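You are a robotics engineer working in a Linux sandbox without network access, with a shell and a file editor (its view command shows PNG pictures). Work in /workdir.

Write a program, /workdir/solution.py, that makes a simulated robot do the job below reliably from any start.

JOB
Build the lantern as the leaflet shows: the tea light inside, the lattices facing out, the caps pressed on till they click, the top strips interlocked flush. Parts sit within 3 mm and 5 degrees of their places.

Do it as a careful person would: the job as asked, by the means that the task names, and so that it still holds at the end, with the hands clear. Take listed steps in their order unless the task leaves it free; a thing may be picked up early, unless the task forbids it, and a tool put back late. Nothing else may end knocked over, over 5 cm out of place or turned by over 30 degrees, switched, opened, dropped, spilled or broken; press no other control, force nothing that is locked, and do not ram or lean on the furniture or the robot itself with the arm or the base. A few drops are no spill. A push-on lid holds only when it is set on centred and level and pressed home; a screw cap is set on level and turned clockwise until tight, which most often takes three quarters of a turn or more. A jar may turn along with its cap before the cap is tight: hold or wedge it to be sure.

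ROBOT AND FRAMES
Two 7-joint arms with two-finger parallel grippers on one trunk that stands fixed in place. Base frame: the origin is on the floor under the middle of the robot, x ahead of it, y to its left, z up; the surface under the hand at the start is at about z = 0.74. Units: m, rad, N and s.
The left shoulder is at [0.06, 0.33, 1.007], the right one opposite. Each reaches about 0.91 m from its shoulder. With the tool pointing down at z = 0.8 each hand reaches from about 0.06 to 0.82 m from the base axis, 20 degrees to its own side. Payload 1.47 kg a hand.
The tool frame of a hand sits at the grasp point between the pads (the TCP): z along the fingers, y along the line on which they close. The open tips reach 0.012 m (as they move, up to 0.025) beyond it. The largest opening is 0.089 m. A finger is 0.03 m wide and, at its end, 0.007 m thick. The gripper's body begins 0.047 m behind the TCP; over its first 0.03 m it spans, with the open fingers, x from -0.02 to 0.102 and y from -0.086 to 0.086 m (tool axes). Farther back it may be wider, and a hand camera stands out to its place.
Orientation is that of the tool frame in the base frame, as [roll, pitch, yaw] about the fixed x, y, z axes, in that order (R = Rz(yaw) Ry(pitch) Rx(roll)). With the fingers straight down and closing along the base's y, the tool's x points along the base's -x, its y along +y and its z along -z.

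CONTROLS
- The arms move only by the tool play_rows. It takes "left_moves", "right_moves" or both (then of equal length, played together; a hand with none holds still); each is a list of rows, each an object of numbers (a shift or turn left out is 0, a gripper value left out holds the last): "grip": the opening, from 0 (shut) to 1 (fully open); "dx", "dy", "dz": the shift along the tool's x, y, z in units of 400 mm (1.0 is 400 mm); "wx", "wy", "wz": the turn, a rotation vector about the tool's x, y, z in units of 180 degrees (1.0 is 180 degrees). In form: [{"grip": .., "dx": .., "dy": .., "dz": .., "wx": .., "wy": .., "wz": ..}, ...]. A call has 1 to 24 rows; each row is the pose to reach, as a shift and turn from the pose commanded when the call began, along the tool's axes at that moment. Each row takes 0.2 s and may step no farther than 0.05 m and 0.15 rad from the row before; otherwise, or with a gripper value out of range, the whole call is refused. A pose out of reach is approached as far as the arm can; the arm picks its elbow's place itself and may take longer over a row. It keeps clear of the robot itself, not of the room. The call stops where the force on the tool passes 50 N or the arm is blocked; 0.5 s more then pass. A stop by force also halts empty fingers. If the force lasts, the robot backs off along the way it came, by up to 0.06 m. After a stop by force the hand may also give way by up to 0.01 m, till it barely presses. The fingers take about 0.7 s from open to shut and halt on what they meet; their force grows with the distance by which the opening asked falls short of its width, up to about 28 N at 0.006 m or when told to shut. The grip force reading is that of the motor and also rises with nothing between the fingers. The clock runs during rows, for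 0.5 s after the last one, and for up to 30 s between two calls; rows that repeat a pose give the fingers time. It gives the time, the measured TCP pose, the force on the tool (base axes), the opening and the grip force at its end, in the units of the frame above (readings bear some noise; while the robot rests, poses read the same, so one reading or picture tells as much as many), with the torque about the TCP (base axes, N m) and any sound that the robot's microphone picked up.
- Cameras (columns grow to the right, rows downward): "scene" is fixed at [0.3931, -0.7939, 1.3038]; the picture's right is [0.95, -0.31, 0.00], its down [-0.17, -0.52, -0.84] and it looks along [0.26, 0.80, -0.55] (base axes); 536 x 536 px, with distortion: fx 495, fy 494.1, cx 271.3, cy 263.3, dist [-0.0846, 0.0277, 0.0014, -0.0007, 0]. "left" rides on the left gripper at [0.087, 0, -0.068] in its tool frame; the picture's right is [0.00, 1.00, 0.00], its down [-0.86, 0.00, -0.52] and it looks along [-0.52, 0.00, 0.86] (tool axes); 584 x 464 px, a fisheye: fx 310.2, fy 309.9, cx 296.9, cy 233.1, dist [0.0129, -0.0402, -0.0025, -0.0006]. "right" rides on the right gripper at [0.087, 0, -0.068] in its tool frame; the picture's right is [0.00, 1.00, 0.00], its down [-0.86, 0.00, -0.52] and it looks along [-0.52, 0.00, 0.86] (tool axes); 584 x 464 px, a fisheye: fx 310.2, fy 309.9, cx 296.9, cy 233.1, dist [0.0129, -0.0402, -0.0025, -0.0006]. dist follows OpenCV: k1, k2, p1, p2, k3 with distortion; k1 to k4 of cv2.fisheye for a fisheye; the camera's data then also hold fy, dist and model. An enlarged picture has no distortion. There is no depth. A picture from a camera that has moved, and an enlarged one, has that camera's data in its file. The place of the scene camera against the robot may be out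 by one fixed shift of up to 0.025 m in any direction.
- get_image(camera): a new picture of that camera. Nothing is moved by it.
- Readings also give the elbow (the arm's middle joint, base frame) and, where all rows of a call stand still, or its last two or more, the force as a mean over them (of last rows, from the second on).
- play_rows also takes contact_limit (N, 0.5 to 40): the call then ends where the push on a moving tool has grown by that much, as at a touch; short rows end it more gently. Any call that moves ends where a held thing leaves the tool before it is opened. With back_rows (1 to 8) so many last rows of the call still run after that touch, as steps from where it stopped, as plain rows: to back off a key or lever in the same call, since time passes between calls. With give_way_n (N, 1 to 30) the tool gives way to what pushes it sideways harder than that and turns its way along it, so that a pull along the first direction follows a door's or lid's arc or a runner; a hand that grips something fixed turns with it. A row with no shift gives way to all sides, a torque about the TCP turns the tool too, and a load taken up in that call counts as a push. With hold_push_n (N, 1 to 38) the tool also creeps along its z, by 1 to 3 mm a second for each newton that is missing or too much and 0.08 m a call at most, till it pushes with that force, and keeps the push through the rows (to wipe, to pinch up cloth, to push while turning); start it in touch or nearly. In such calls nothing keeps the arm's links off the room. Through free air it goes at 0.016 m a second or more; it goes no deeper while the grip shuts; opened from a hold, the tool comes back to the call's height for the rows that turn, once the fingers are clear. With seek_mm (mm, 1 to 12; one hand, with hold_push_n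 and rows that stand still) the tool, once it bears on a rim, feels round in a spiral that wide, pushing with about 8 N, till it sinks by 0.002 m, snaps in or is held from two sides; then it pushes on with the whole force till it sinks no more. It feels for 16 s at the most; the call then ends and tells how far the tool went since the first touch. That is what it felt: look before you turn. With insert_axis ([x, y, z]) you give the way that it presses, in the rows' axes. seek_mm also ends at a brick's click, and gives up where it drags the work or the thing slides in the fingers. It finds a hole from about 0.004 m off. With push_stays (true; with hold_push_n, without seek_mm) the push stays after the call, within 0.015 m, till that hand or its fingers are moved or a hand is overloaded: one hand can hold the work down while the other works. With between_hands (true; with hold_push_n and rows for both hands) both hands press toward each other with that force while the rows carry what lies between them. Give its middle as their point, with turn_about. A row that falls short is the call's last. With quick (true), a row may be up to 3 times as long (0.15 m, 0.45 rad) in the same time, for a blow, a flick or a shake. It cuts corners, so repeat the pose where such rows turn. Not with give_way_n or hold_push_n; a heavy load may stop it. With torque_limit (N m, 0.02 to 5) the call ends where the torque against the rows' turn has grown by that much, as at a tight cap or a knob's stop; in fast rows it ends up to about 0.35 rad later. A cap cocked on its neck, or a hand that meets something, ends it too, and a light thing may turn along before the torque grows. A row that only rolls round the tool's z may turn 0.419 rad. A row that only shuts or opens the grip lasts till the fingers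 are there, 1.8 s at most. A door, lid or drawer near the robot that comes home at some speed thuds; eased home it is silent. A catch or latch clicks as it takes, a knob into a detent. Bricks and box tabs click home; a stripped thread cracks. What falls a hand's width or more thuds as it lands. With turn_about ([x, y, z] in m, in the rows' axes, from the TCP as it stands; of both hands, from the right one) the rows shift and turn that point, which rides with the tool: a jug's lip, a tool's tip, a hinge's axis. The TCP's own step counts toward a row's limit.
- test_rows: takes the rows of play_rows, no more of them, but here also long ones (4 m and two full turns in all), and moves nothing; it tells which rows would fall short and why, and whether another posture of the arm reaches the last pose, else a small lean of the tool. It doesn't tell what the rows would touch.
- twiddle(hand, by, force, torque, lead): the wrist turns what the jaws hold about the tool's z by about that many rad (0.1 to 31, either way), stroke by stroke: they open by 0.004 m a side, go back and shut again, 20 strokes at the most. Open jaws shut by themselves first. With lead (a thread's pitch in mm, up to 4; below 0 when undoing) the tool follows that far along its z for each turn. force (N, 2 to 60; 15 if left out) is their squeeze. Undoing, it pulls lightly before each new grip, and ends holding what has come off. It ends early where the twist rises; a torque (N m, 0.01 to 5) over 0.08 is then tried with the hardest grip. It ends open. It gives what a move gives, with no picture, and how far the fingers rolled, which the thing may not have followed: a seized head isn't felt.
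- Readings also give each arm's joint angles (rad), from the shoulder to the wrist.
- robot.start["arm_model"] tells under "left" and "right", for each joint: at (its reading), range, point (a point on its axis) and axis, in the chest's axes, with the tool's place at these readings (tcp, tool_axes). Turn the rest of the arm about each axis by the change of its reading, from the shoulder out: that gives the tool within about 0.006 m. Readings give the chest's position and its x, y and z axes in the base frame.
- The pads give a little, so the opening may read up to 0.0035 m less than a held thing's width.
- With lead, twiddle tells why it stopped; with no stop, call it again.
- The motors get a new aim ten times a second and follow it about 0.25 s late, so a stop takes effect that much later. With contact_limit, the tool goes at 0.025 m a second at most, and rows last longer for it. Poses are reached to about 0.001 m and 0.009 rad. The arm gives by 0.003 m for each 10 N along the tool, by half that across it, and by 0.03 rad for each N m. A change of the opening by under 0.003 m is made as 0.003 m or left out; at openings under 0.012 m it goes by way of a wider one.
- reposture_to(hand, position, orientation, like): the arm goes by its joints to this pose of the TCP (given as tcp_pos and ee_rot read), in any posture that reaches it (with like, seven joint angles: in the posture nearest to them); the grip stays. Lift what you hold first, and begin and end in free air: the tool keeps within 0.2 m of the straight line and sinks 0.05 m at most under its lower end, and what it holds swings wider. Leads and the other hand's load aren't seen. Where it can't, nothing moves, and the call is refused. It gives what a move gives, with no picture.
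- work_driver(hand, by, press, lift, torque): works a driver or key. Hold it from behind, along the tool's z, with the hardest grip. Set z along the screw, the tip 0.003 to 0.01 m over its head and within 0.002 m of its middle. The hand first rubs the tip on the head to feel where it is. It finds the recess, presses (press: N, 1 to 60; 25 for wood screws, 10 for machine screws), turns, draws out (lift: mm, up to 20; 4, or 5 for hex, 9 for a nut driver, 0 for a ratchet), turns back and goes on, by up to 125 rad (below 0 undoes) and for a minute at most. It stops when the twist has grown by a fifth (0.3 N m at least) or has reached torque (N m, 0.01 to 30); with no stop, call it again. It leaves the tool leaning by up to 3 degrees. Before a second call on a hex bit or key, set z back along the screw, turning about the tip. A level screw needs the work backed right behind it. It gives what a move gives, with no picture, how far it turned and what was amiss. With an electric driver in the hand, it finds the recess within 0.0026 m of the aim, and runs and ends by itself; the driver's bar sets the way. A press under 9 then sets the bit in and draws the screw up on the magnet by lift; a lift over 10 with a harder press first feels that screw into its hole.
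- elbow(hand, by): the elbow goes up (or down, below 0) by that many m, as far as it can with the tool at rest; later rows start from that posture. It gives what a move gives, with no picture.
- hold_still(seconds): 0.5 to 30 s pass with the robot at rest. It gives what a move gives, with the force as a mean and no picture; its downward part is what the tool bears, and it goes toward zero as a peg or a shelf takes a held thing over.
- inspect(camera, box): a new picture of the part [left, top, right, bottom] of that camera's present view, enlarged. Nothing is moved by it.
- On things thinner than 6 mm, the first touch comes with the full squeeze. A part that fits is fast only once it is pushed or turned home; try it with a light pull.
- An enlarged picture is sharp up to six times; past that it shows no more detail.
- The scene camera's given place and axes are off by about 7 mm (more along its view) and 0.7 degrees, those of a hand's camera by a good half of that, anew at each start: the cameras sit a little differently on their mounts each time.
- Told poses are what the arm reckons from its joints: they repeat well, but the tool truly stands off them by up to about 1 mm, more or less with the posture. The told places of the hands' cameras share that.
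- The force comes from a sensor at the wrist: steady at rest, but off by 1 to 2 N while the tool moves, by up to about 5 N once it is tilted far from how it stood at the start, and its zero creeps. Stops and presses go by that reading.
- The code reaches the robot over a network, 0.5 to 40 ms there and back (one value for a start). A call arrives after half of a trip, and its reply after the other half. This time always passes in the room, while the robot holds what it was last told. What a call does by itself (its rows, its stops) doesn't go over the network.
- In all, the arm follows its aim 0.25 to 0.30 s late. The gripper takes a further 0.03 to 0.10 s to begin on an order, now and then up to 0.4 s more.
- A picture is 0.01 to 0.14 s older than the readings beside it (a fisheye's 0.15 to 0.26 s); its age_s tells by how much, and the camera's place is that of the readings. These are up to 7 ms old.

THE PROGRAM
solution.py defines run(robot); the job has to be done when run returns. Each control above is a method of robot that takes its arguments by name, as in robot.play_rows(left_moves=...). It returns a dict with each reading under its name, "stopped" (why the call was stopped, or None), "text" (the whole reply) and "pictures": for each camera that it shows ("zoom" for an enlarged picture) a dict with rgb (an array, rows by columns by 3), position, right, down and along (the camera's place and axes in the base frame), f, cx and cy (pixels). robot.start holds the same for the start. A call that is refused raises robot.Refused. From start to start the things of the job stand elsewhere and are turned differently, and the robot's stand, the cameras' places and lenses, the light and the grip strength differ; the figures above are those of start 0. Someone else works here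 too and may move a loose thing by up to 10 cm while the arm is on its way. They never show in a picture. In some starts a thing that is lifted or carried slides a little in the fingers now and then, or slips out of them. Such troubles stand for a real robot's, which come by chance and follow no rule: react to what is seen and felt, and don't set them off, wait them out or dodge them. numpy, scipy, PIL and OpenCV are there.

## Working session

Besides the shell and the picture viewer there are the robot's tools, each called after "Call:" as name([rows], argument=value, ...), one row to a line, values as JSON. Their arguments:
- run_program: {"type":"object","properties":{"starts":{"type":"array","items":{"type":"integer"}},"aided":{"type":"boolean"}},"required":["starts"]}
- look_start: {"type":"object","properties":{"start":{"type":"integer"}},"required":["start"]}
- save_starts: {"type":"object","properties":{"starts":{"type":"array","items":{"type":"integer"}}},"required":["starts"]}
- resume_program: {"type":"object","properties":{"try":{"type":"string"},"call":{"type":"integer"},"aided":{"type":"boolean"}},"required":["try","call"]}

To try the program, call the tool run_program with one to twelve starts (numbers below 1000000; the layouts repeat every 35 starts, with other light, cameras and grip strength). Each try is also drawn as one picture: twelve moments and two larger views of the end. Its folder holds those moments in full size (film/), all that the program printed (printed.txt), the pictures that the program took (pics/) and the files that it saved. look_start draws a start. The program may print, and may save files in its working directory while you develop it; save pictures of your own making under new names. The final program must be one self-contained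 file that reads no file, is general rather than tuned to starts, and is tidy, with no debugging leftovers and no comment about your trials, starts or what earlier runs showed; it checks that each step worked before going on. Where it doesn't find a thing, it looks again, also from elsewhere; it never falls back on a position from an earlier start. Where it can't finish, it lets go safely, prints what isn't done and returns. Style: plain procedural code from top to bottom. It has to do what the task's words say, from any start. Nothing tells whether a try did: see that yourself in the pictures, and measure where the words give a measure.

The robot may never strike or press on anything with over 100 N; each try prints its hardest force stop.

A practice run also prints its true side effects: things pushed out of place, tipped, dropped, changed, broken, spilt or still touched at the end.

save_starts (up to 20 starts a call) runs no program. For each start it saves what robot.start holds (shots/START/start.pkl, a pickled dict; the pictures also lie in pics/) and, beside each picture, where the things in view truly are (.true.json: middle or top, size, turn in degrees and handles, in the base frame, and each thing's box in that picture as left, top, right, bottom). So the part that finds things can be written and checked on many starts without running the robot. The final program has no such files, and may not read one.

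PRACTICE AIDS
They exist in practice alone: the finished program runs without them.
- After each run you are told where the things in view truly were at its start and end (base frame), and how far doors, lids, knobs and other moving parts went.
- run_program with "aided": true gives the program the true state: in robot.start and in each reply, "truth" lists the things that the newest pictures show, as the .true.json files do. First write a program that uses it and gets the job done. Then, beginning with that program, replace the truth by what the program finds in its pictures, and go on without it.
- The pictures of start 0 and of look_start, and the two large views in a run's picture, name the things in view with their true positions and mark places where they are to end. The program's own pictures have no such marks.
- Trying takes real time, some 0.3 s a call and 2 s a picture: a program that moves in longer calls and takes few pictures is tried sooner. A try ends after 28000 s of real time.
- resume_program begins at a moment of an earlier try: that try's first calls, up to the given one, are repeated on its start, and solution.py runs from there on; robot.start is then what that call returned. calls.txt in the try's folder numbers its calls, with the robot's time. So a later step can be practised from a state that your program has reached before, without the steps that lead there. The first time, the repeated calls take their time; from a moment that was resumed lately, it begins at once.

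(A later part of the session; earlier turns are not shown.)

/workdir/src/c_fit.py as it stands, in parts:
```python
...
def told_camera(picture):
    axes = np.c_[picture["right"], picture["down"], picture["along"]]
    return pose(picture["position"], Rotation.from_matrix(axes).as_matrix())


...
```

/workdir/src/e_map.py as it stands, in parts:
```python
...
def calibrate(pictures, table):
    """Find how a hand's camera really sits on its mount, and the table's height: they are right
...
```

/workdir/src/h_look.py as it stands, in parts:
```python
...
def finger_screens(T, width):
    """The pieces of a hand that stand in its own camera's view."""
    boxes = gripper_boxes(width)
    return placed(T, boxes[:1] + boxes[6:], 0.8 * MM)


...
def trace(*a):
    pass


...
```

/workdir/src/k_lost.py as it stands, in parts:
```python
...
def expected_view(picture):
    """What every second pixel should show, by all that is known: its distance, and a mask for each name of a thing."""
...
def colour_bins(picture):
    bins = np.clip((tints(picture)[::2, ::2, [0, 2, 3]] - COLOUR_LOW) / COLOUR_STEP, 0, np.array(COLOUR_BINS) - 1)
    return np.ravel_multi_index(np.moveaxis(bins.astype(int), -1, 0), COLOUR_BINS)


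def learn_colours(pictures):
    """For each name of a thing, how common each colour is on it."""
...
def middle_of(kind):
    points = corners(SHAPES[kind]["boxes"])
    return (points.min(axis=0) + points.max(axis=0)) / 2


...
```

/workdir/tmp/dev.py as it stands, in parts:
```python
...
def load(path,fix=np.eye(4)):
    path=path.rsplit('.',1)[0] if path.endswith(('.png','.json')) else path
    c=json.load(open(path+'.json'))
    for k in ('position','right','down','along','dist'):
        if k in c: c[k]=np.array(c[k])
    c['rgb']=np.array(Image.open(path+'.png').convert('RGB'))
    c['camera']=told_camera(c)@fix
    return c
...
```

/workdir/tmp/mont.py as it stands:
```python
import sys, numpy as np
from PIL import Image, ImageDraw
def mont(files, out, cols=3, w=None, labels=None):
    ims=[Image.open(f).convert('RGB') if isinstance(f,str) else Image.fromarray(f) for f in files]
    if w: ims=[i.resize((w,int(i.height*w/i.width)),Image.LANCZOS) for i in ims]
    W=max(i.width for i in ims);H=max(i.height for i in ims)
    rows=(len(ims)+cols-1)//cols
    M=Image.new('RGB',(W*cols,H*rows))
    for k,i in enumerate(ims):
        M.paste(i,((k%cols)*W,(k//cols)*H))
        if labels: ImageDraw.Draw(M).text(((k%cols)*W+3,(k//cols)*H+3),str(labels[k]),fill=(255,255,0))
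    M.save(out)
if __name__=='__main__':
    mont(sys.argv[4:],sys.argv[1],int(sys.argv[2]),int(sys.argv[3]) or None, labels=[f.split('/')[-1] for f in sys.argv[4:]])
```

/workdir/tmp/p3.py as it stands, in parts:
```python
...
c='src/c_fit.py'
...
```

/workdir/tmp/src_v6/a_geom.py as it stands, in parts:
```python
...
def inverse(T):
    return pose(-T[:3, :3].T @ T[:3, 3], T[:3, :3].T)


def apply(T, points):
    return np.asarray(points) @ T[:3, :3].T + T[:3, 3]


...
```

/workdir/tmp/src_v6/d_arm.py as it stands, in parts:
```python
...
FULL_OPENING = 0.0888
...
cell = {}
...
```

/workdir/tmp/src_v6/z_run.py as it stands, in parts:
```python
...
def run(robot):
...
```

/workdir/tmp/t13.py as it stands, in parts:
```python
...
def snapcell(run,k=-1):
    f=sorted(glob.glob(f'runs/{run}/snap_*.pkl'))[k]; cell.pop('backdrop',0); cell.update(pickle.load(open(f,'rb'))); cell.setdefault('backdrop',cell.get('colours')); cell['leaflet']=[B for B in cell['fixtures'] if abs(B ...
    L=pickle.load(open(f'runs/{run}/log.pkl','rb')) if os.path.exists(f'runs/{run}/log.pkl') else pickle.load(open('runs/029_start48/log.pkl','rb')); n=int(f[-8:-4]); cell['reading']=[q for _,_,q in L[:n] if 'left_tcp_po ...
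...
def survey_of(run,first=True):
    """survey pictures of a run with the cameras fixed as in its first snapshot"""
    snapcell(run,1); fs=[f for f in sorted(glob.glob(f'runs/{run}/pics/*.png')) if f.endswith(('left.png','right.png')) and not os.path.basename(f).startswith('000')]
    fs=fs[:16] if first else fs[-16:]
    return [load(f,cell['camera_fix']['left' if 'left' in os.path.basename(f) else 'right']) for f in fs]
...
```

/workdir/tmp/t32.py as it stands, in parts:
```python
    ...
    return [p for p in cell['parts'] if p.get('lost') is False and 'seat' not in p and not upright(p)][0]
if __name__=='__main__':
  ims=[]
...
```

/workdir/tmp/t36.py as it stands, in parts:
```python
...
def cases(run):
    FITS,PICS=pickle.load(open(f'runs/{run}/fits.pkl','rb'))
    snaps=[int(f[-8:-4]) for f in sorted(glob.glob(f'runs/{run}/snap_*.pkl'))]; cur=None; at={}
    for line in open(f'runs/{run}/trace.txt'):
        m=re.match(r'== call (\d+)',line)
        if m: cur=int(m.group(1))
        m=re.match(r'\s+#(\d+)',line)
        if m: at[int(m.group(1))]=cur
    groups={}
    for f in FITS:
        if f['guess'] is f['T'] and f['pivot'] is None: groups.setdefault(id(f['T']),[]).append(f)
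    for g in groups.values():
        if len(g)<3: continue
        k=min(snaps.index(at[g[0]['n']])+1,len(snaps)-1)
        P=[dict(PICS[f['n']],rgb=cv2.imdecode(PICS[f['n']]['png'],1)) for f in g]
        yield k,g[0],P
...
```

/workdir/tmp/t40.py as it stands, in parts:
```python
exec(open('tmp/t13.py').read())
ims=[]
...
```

View /workdir/tmp/m.png

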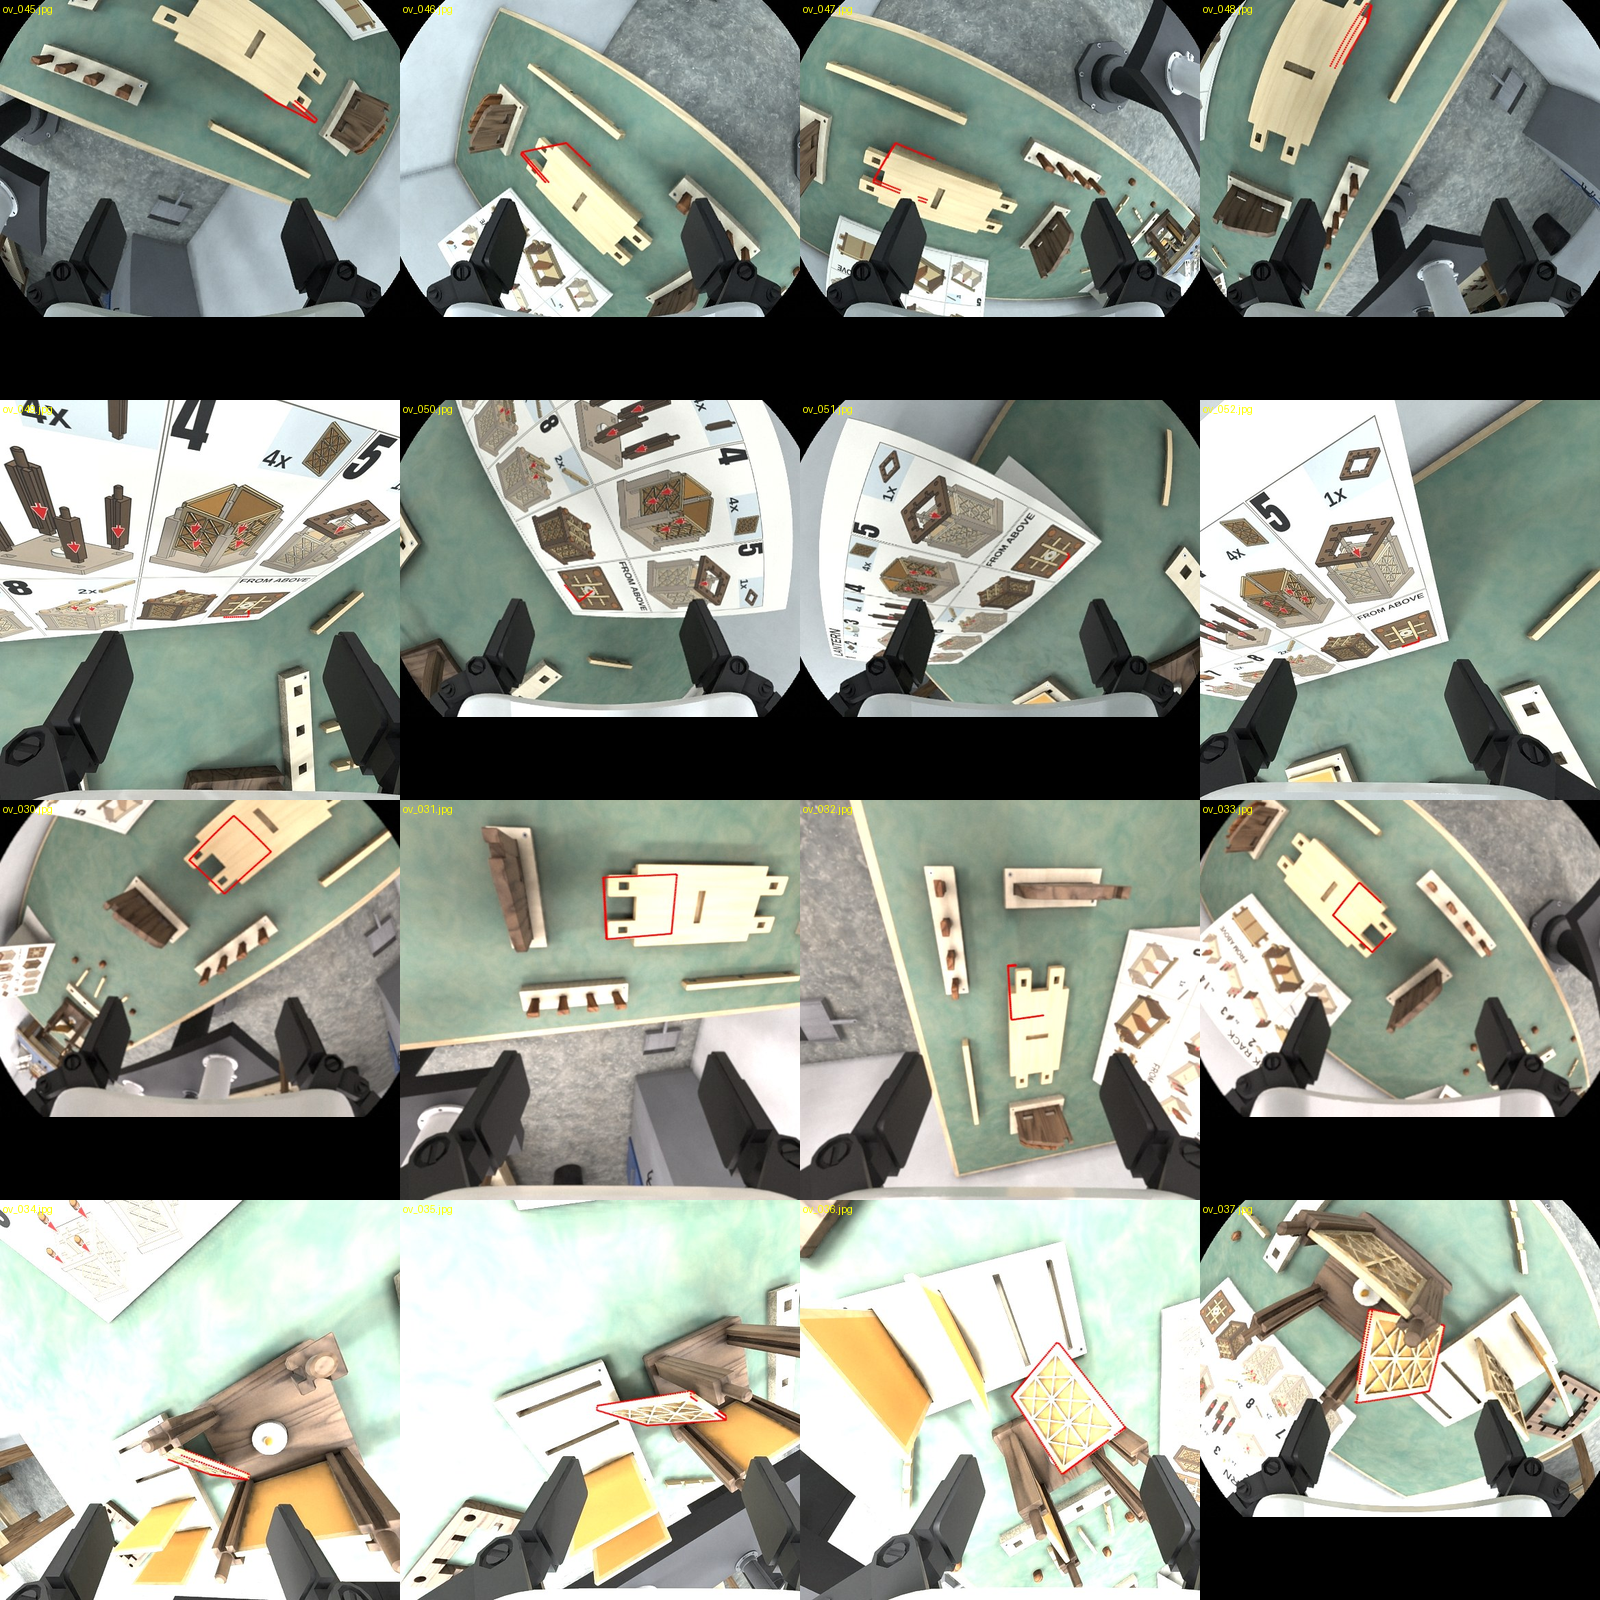

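```bash
cd /workdir && ls runs/034_start160/film; ls runs/034_start160/pics | grep png | tail -28 | tr '\n' ' '; tail -5 runs/034_start160/printed.txt; sed -n 296,306p runs/034_start160/calls.txt | cut -c1-200; python3 - <<'EOF'
import glob,subprocess
f=sorted(glob.glob('/workdir/runs/034_start160/pics/*.png'))[-24:-8]
subprocess.run(['python3','tmp/mont.py','tmp/m.png','4','440']+f)
EOF
```

```text
00_0s.png
01_31s.png
02_60s.png
03_118s.png
04_156s.png
05_205s.png
06_261s.png
07_340s.png
08_456s.png
09_598s.png
10_741s.png
11_913s.png
347_right.png 349_right.png 351_right.png 353_right.png 355_right.png 357_right.png 359_right.png 362_right.png 366_left.png 368_left.png 370_left.png 372_left.png 374_left.png 376_left.png 378_left.png 381_left.png 384_right.png 388_right.png 390_right.png 392_right.png 395_zoom.png 397_left.png 399_left.png 401_zoom.png 404_zoom.png 406_zoom.png 409_zoom.png 411_zoom.png 63 Trouble: the light is not where it was
121 ! dropped light 10 32 [0.44 0.25 0.88]
121 Trouble: the light is not in the fingers
303 Trouble: the panel is not in the fingers
296 685.9 s inspect
297 691.8 s play_rows
298 692.1 s inspect
299 693.5 s play_rows
300 695.5 s play_rows
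301 696.9 s play_rows
302 698.7 s play_rows
303 700.7 s play_rows
304 705.6 s play_rows
305 708.7 s play_rows
306 709.0 s get_image
```

View /workdir/tmp/m.png

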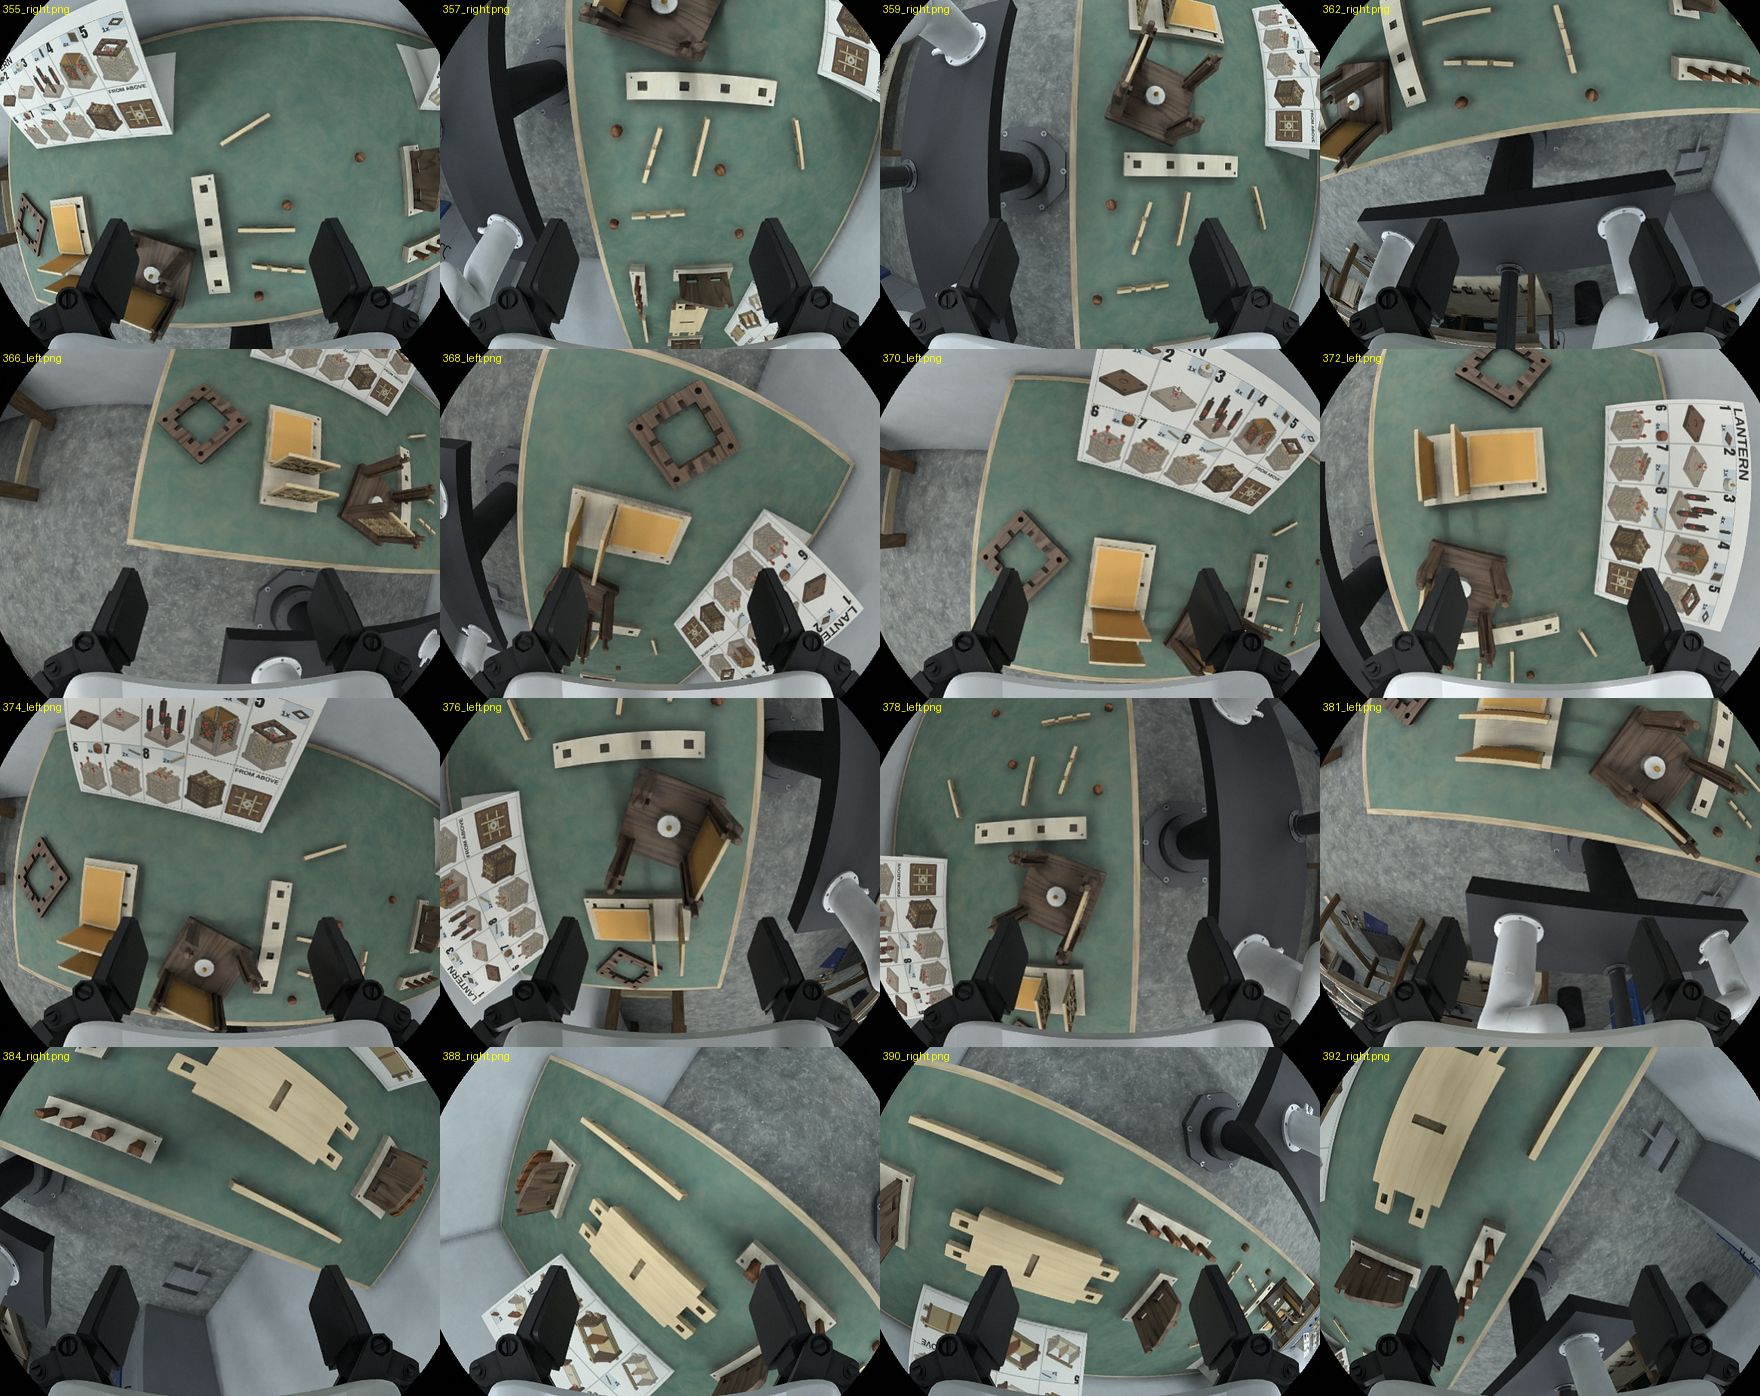

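```bash
cd /workdir && cat > tmp/t43.py <<'EOF'
# offline: redo the survey searches of earlier runs
exec(open('tmp/t13.py').read())
import re, builtins
pr=builtins.print
def quiet(f,*a):
    builtins.print=lambda *a,**k:None
    try: return f(*a)
    finally: builtins.print=pr
def searches(run):
    calls=[l.split() for l in open(f'runs/{run}/calls.txt')]
    shots=[int(c[0]) for c in calls if c[-1] in('get_image','inspect')]
    files=[f for f in sorted(glob.glob(f'runs/{run}/pics/*.png'),key=lambda f:int(os.path.basename(f).split('_')[0])) if not os.path.basename(f).startswith('000')]
    if len(files)!=len(shots): pr('mismatch',run,len(files),len(shots)); return
    snaps=[int(f[-8:-4]) for f in sorted(glob.glob(f'runs/{run}/snap_*.pkl'))]
    lines=open(f'runs/{run}/trace.txt').read().split('\n'); cur=None; seen=False
    for n,l in enumerate(lines):
        m=re.match(r'== call (\d+)',l)
        if m: cur=int(m.group(1)); seen=False
        if l.startswith('  spots') and not seen:
            seen=True; true=None
            for l2 in lines[n:]:
                m=re.match(r'found (.*?) ([\d.]+) (\[.*?\])',l2)
                if m: true=(m.group(1),np.array(eval(m.group(3)))); break
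                if l2.startswith('== call'): break
            fs=[f for f,s in zip(files,shots) if s>cur and not f.endswith('zoom.png')][:16]
            yield snaps.index(cur),true,fs,[f for f in files if not f.endswith('zoom.png')][:16]
def pics(fs):
    out=[]
    for hand in ('right','left'):
        own=[load(f) for f in fs if hand in os.path.basename(f)]
        for p in own: p['screens']=finger_screens(told_camera(p)@inverse(cell['mount'][hand]),FULL_OPENING)
        calibrate(own,cell['table']); out+=own
    return out
if __name__=='__main__':
  for run in sys.argv[1:]:
    for k,true,fs,first in searches(run):
        snapcell(run,k)
        if 'colours' not in cell: continue
        lost=[p for p in cell['parts'] if p.get('lost') and p['kind']!='base']
        if not lost: continue
        part=lost[0]
        if run=='034_start160' and part['kind']=='panel': true=('panel',np.array([0.6,0.34,0.76]))
        if true is None or true[0].split()[-1]!=part['kind'].split()[-1]: pr(run,k,part['kind'],'no truth'); continue
        cell['held']={}; P=pics(fs); back=learn_colours(P); out=[]
        for share in SHARES if 'SHARES' in globals() else (0.5,0.15):
            cell['backdrop']={n:2*share*back[n]+(1-2*share)*cell['colours'].get(n,back[n]) for n in back}
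            S=quiet(likely_spots,part,P)[:4]; res=[]
            for s in S:
                top,G=quiet(likely_poses,part['kind'],P,s); d=np.linalg.norm(apply(G[0],middle_of(part['kind']))-true[1])
                res.append('%s%.2f'%('*' if d<0.02 else '+' if d<0.05 else ' ',top))
            out.append(' '.join(res))
        pr('%-13s %2d %-12s'%(run,k,part['kind']),' | '.join('%-27s'%o for o in out),flush=True)
EOF
L=$(grep -l "  spots" runs/03[0-4]*/trace.txt runs/02[6-9]*/trace.txt 2>/dev/null | cut -d/ -f2); echo $L | wc -w; grep -c "  spots" $(for r in $L; do echo runs/$r/trace.txt; done) | tr '\n' ' '
A=$(echo $L | tr ' ' '\n' | grep "^034" ); B=$(echo $L | tr ' ' '\n' | grep "^03[23]" )
(OMP_NUM_THREADS=1 timeout 1700 python3 tmp/t43.py $A > tmp/o1.txt 2>&1 &) ; (OMP_NUM_THREADS=1 timeout 1700 python3 tmp/t43.py $B > tmp/o2.txt 2>&1 &) ; sleep 570; cat tmp/o1.txt tmp/o2.txt
```

```text
38
runs/031_start48/trace.txt:2 runs/032_start142/trace.txt:1 runs/032_start143/trace.txt:5 runs/032_start144/trace.txt:5 runs/032_start145/trace.txt:2 runs/032_start147/trace.txt:2 runs/032_start151/trace.txt:5 runs/032_start153/trace.txt:9 runs/032_start154/trace.txt:1 runs/032_start155/trace.txt:1 runs/032_start156/trace.txt:4 runs/032_start157/trace.txt:5 runs/032_start160/trace.txt:1 runs/034_start142/trace.txt:7 runs/034_start143/trace.txt:3 runs/034_start144/trace.txt:4 runs/034_start145/trace.txt:10 runs/034_start147/trace.txt:3 runs/034_start154/trace.txt:3 runs/034_start155/trace.txt:3 runs/034_start160/trace.txt:3 runs/034_start177/trace.txt:4 runs/034_start178/trace.txt:1 runs/034_start179/trace.txt:4 runs/034_start180/trace.txt:3 runs/026_start50/trace.txt:2 runs/029_start37/trace.txt:4 runs/029_start38/trace.txt:3 runs/029_start39/trace.txt:6 runs/029_start40/trace.txt:2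 runs/029_start42/trace.txt:1 runs/029_start46/trace.txt:3 runs/029_start48/trace.txt:2 runs/029_start49/trace.txt:2 runs/029_start50/trace.txt:3 runs/029_start51/trace.txt:3 runs/029_start52/trace.txt:4 runs/029_start55/trace.txt:3 034_start142   3 post         *0.61  -0.01  -0.12  0.48   | *0.65  -0.01  -0.12  0.49  
034_start142  12 panel        *0.09  0.18  -0.25  -0.25   | *0.19  0.19  -0.25  -0.25  
034_start142  16 frame        *0.36  -0.22  -0.29  -0.21  | *0.35  -0.23  -0.30  -0.19 
034_start142  17 frame        *0.37 *0.35  -0.29  -0.10   | *0.31 *0.37  -0.29  -0.22  
034_start142  27 lower strip  *0.48  0.42  0.18  -0.09    | *0.47  0.41  0.15  -0.10   
034_start142  29 lower strip  *0.49  0.38 *0.47  -0.09    | *0.48  0.39 *0.47  -0.07   
034_start142  31 lower strip  *0.58  0.37  -0.08  0.39    | *0.57  0.40  -0.09  0.39   
034_start143   5 post         *0.57  -0.02  -0.13  -0.03  | *0.57  -0.04  -0.12  -0.04 
034_start143  24 lower strip   0.52 *0.16  -0.04 *0.18    |  0.53 *0.21  0.11 *0.21    
034_start144   6 post          -0.09  -0.13 *-0.23 *-0.26 |  -0.09  -0.13 *-0.25 *-0.25
034_start144  11 panel        *0.47  -0.26  0.10  -0.23   | *0.43  -0.25  0.12  -0.22  
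034_start144  17 panel         0.49  0.21  0.13  -0.27    |  0.52  0.24  0.15  -0.25   
034_start144  30 lower strip  *0.60  0.48  0.46  -0.18    | *0.59  0.48  0.46  -0.19   
034_start145   9 panel        *-0.17  -0.22  0.14  -0.22  | +0.03  -0.19  0.16  -0.23  
034_start145  19 frame        *0.28 *0.15  -0.26 *0.07    | *0.27 *0.17  -0.26 *0.08   
034_start145  21 cap           -0.21 *0.12  -0.08  -0.17  |  -0.20 *0.12  -0.08  -0.17 
034_start145  25 cap          *0.11  -0.25  -0.24  -0.28  | *0.12  -0.26  -0.22  -0.24 
034_start145  27 cap          *0.10  -0.17  -0.28  -0.03  | *0.10  -0.17  -0.29  -0.03 
034_start145  28 cap          *0.05  -0.28  -0.15  -0.22  | *0.05  -0.25  -0.16  -0.18 
034_start145  30 cap           -0.25 *-0.01 *-0.01  -0.17 |  -0.25 *-0.00 *-0.01  -0.17
034_start145  31 cap           -0.06 *-0.07  -0.37  -0.17 |  -0.06 *-0.07  -0.24  -0.37
034_start145  32 cap           -0.26 *0.01 *0.01  -0.35   |  -0.25  -0.12 *0.01 *0.01  
034_start145  33 cap           -0.23 *0.01 *0.01  -0.17   |  -0.25 *0.01 *0.02  -0.17  
032_start142   3 post         *0.55  -0.03  -0.11  0.38   | *0.56  -0.05  -0.10  0.39  
032_start143   5 post         *0.55  -0.01  -0.11  -0.04  | *0.56  -0.03  -0.11  -0.05 
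032_start143   9 post         *0.46  -0.05  -0.15  0.30   | *0.46  -0.04  -0.17  0.30  
032_start143  11 panel        *0.28  0.28  -0.23  -0.23   | *0.33  0.28  -0.23  -0.24  
032_start143  17 panel        *0.09  0.35 *0.04  -0.25    | *0.05  0.36  -0.25  0.26   
032_start143  19 panel         0.43  0.31  -0.25  0.43    |  0.43  0.30  -0.25  0.42   
032_start144   3 light        *0.70  0.29  -0.18  0.11    | *0.70  0.30  -0.17  0.11   
032_start144 8 post no truth
032_start144 9 post no truth
032_start144 10 post no truth
032_start144  11 post          0.29  -0.26  -0.12  -0.12  |  0.29  -0.25  -0.11  -0.12 
032_start145   8 panel        *0.28  0.43  0.35  0.34     | *0.37  0.44  0.34  0.35    
032_start145  30 panel         0.39 *-0.03  0.30  -0.23   |  0.39 *0.11  0.31  -0.23   
032_start147   5 post         *0.61  -0.12  -0.14  0.43   | *0.61  -0.10  -0.14  0.45  
032_start147  13 panel        *0.14  0.12  0.11  -0.24    | *0.24  -0.26  0.11  0.11   
032_start151   4 post         *0.31  -0.11  -0.13  0.32   | *0.32  -0.13  -0.13  0.32  
032_start151   5 post         *0.38  -0.11  -0.14  -0.09  | *0.40  -0.11  -0.13  -0.11 
032_start151   7 post         *0.63  -0.10  -0.14  -0.21  | *0.62  -0.09  -0.14  -0.19 
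032_start151  14 panel        *0.09  -0.24  -0.24  0.07   | *0.17  -0.24  -0.27  0.06  
032_start151  27 lower strip  *0.50  0.39  0.38  -0.20    | *0.52  0.36  0.38  -0.21   
032_start153   4 post         *0.58  -0.12  -0.14  -0.11  | *0.57  -0.11  -0.13  -0.20 
032_start153  12 panel        *0.29  -0.24  -0.24  -0.24  | *0.30  -0.20  -0.24  -0.23 
032_start153  31 lower strip  *0.44  0.46  0.45  -0.13    | *0.43  0.47  0.44  -0.11   
032_start153  33 upper strip  *0.64  0.41  0.43  -0.11    | *0.64  0.40  0.42  -0.09   
032_start153  35 upper strip  *0.58  0.40  0.38  -0.12    | *0.58  0.39  0.40  -0.14   
032_start154   6 post         *0.01  -0.06  -0.13  -0.06  | *0.01  -0.06  -0.13  -0.05 
```

```bash
cd /workdir && sleep 400; tail -n +24 tmp/o1.txt; tail -n +27 tmp/o2.txt; pgrep -f t43
```

```text
034_start147   5 post         *0.56  -0.09  -0.14  0.43   | *0.57  -0.07  -0.14  0.43  
034_start147  13 panel        *0.35  -0.21  -0.24  0.12   | *0.42  -0.21  -0.23  0.13  
034_start147  25 lower strip  *0.30  0.48  0.48  -0.11    | *0.29  0.48  0.48  -0.13   
034_start154   6 post         *0.06  -0.04  -0.11  -0.05  | *0.04  -0.02  -0.12  -0.03 
034_start154  11 panel        *0.45  -0.21  -0.25  -0.20  | *0.43  -0.23  -0.25  -0.19 
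034_start154  27 lower strip  *0.61  -0.11  0.33  0.33    | *0.61  -0.11  0.34  0.32   
034_start155   6 post         *0.50  -0.02  -0.15  -0.01  | *0.50  -0.03  -0.14  -0.03 
034_start155  12 panel        *0.24 *0.23  -0.26  -0.27   | *0.32 *0.34  -0.17  -0.26  
034_start155  29 lower strip  *0.46  -0.16  -0.14  -0.30  | *0.45  -0.15  -0.15  -0.28 
034_start160   3 light        *0.66  -0.27  0.37  0.15    | *0.65  -0.27  0.39  0.17   
034_start160   4 light        *0.64  -0.29  0.13  0.17    | *0.64  -0.29  0.13  0.17   
034_start160  12 panel        +-0.33  -0.22  -0.21  0.07  |  -0.22 +-0.17  -0.22  -0.24
034_start177   2 light        *0.63  -0.26  0.37  0.18    | *0.63  -0.27  0.39  0.20   
034_start177  11 panel        *0.42  0.32  0.05  -0.23    | *0.47  0.34  0.01  -0.23   
034_start177  28 upper strip  *0.63  0.37  -0.15  0.42    | *0.61  0.37  -0.14  0.40   
034_start178 8 panel no truth
034_start179   5 post         *0.55 *-0.04  -0.13  0.01   | *0.55 *-0.00  -0.13  0.02  
034_start179  14 panel        *0.35  -0.20  -0.24  0.15   | *0.38  -0.19  -0.23  0.13  
034_start179  27 lower strip  *0.58  0.49  0.46  -0.53    | *0.59  0.49  0.46  -0.66   
032_start155   6 post         *0.12  -0.02  -0.15  -0.02  | *0.16  -0.03  -0.15  -0.04 
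032_start156   3 light        *0.72  -0.25  0.18  -0.06   | *0.72  -0.26  0.19  -0.06  
032_start156  10 panel        *0.29  -0.23  -0.22  0.12   | *0.40  -0.23  -0.19  0.12  
032_start156  17 frame        *0.36 *0.36 *0.39  -0.24    | *0.35 *0.37  -0.22  -0.29  
032_start156  20 cap          *0.72  -0.11  -0.13  -0.10  | *0.73  -0.12  -0.13  -0.07 
032_start157   3 light        *0.55  -0.29  0.39  0.16    | *0.55  -0.29  0.41  0.18   
032_start157   8 post         *0.29  -0.07  -0.13 +0.27   | *0.29  -0.06  -0.14 *0.30  
032_start157  10 panel        *0.30  0.02  -0.23  -0.25   | *0.30  0.04  -0.20  -0.25  
032_start157  28 frame        *0.38  -0.17  -0.28  -0.21  | *0.43  -0.21  -0.28  -0.16 
032_start157  38 lower strip  *0.59  0.32  -0.14  0.32    | *0.57  0.33  -0.14  0.32   
032_start160   3 light        *0.65  -0.28  0.36  0.17    | *0.66  -0.28  0.38  0.20   
19042
19045
```

```bash
cd /workdir && pkill -f t43; cat > tmp/t44.py <<'EOF'
exec(open('tmp/t43.py').read().split("if __name__")[0])
run=sys.argv[1]
k,true,fs,first=[s for s in searches(run) if s[0]==int(sys.argv[2])][0]
snapcell(run,k); part=[p for p in cell['parts'] if p.get('lost')][0]; cell['held']={}; P=pics(fs); back=learn_colours(P)
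own=cell['colours'][part['kind'].split()[-1]]+5e-5; ims=[]
for p in P[8:14]:
    (depth,masks),bins=expected_view(p),colour_bins(p); row=[p['rgb'][::2,::2]]
    for share in (0.5,0.15,0.0):
        votes=np.zeros(depth.shape)
        for name,mask in masks.items():
            usual=(1-share)*cell['colours'][name]+share*back[name]
            votes+=np.clip(np.log(own[bins]/(usual[bins]+2e-5))/2.5,-1,1)*mask
        row.append(cv2.applyColorMap(((1-votes)*127).astype(np.uint8),cv2.COLORMAP_JET))
    ims.append(np.hstack(row))
Image.fromarray(np.vstack(ims)).save('tmp/m.png')
EOF
timeout 300 python3 tmp/t44.py 034_start160 12
```

```text
(no output)
```

View /workdir/tmp/m.png

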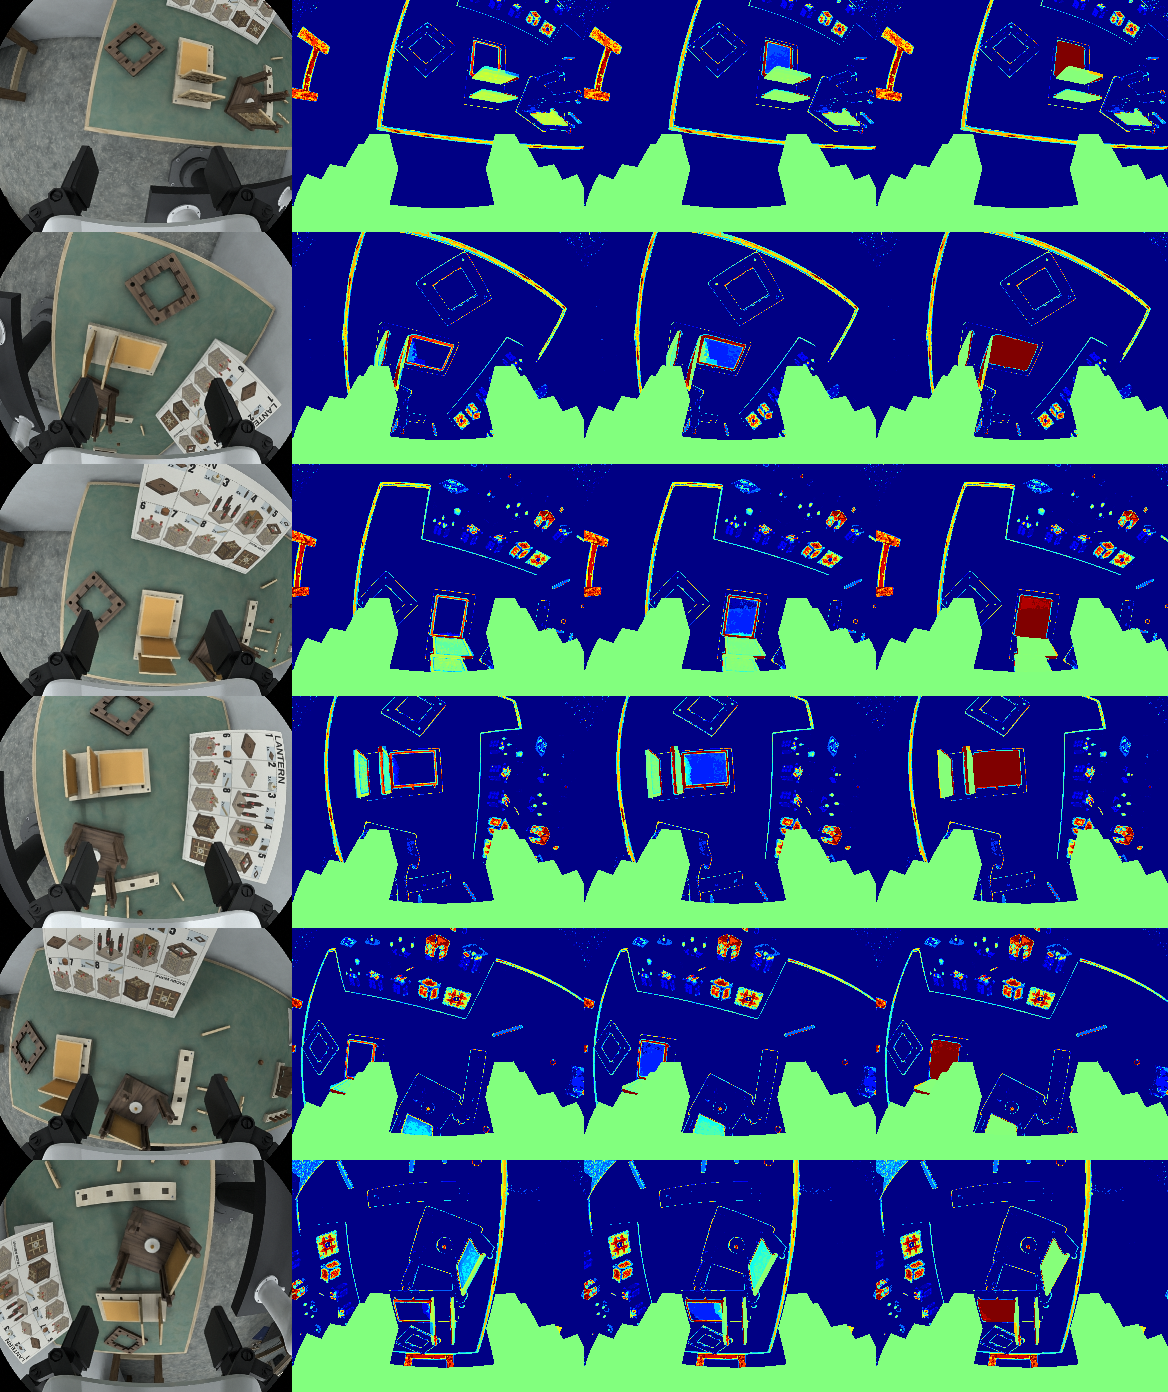

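```bash
cd /workdir && cat > tmp/t43b.py <<'EOF'
SHARES=(0.02,0.0)
exec(open('tmp/t43.py').read())
EOF
cp tmp/o1.txt tmp/o1a.txt; cp tmp/o2.txt tmp/o2a.txt
L=$(grep -l "  spots" runs/03[0-4]*/trace.txt | cut -d/ -f2); A=$(echo $L | tr ' ' '\n' | grep "^034" ); B=$(echo $L | tr ' ' '\n' | grep "^03[23]" )
(OMP_NUM_THREADS=1 timeout 1700 python3 tmp/t43b.py $A > tmp/o1.txt 2>&1 &) ; (OMP_NUM_THREADS=1 timeout 1700 python3 tmp/t43b.py $B > tmp/o2.txt 2>&1 &) ; grep -v "^    #\|align\|down\|seat\|width\|unwind\|grooves\|lattice\|  post\|  side\|press" runs/034_start142/trace.txt | sed -n '38,120p' | cut -c1-170
```

```text
panel left 3
== call 285 step t=707 wall=1167
panel left 0
== call 303 step t=740 wall=1213
panel left 2
! dropped panel 4 21 [0.53 0.36 1.03]
Trouble: the panel is not in the fingers
== call 312 step t=756 wall=1224
  spots [[0.535, 0.381, 0.814], [0.43, -0.678, 0.906], [0.914, 0.223, 0.939]] [40.17  6.22  5.85]
  filling 0.17 5
  filling 0.18 7
  filling -0.25 43
  filling -0.25 43
  filling 0.42 8
  fits [0.43 0.4  0.37 0.36 0.36 0.36 0.35 0.35] 0.43
  filling 0.15 5
  fits [0.97 0.97 0.97 0.94 0.94 0.94 0.94 0.94] 0.97
found panel 0.97 [0.5341, 0.3808, 0.8122] [-0.16  0.09  0.98] True
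panel left 1
== call 389 step t=943 wall=1455
panel left 2
== call 408 step t=980 wall=1504
  touched 10.860524103328384
Trouble: the fingers met something over the frame
== call 413 step t=990 wall=1514
Trouble: the frame is not where it was
== call 415 step t=991 wall=1516
  spots [[0.524, 0.547, 0.779], [0.521, 0.624, 0.936], [0.866, 0.455, 0.924]] [92.44 10.97  5.96]
  filling 0.35 4
  filling -0.26 28
  filling -0.29 42
  filling -0.21 17
  filling 0.41 4
  fits [1.03 1.03 1.03 1.03 1.03 1.03 1.03 1.03] 1.03
found frame 1.03 [0.5257, 0.5474, 0.7486] [0. 0. 1.] False
frame left 0
Trouble: the frame is not in the fingers
== call 466 step t=1125 wall=1647
  spots [[0.524, 0.534, 0.763], [0.512, 0.576, 0.899], [0.868, 0.457, 0.925]] [100.26  30.96   6.85]
  filling 0.36 4
  filling 0.35 4
  filling -0.29 42
  filling -0.16 6
  filling 0.36 4
  fits [1.04 1.04 1.04 1.04 1.04 1.03 1.03 1.03] 1.04
found frame 1.04 [0.5222, 0.5373, 0.7486] [0. 0. 1.] False
frame left 0
== call 527 step t=1274 wall=1846
cap left 1
== call 545 step t=1305 wall=1880
cap right 0
== call 563 step t=1336 wall=1912
cap left 2
== call 581 step t=1367 wall=1947
cap left 3
== call 596 step t=1392 wall=1975
== call 603 step t=1400 wall=1992
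== call 610 step t=1408 wall=2007
== call 617 step t=1415 wall=2026
== call 624 step t=1423 wall=2043
lower strip right 0
! dropped lower strip 4 25 [ 0.81 -0.26  0.99]
Trouble: the lower strip is not in the fingers
== call 636 step t=1444 wall=2063
  spots [[0.851, -0.361, 0.75], [0.437, -0.687, 0.909], [0.851, 0.133, 0.807]] [20.26 11.41  6.02]
  filling 0.5 15
  filling 0.42 28
  filling -0.09 40
  filling 0.2 6
  filling 0.61 17
  fits [0.98 0.97 0.97 0.97 0.97 0.97 0.97 0.96] 0.98
found lower strip 0.98 [0.8535, -0.3616, 0.7456] [-0. -1. -0.] False
aside lower strip right 0.54 [ 0.85 -0.35] [ 0.53 -0.04] [1. 0. 0.]
  filling 0.55 17
  fits [1.   1.   1.   1.   1.   1.   1.   0.99] 1.0
found lower strip 1.0 [0.5205, -0.0516, 0.7976] [-1. -0.  0.] False
== call 707 step t=1627 wall=2243
Trouble: the lower strip is not where it was
== call 710 step t=1650 wall=2255
  spots [[0.45, -0.015, 0.757], [0.433, -0.673, 0.914], [0.495, -0.062, 0.766]] [23.75  9.64  9.22]
  filling 0.48 17
  filling 0.38 26
  filling 0.47 16
```

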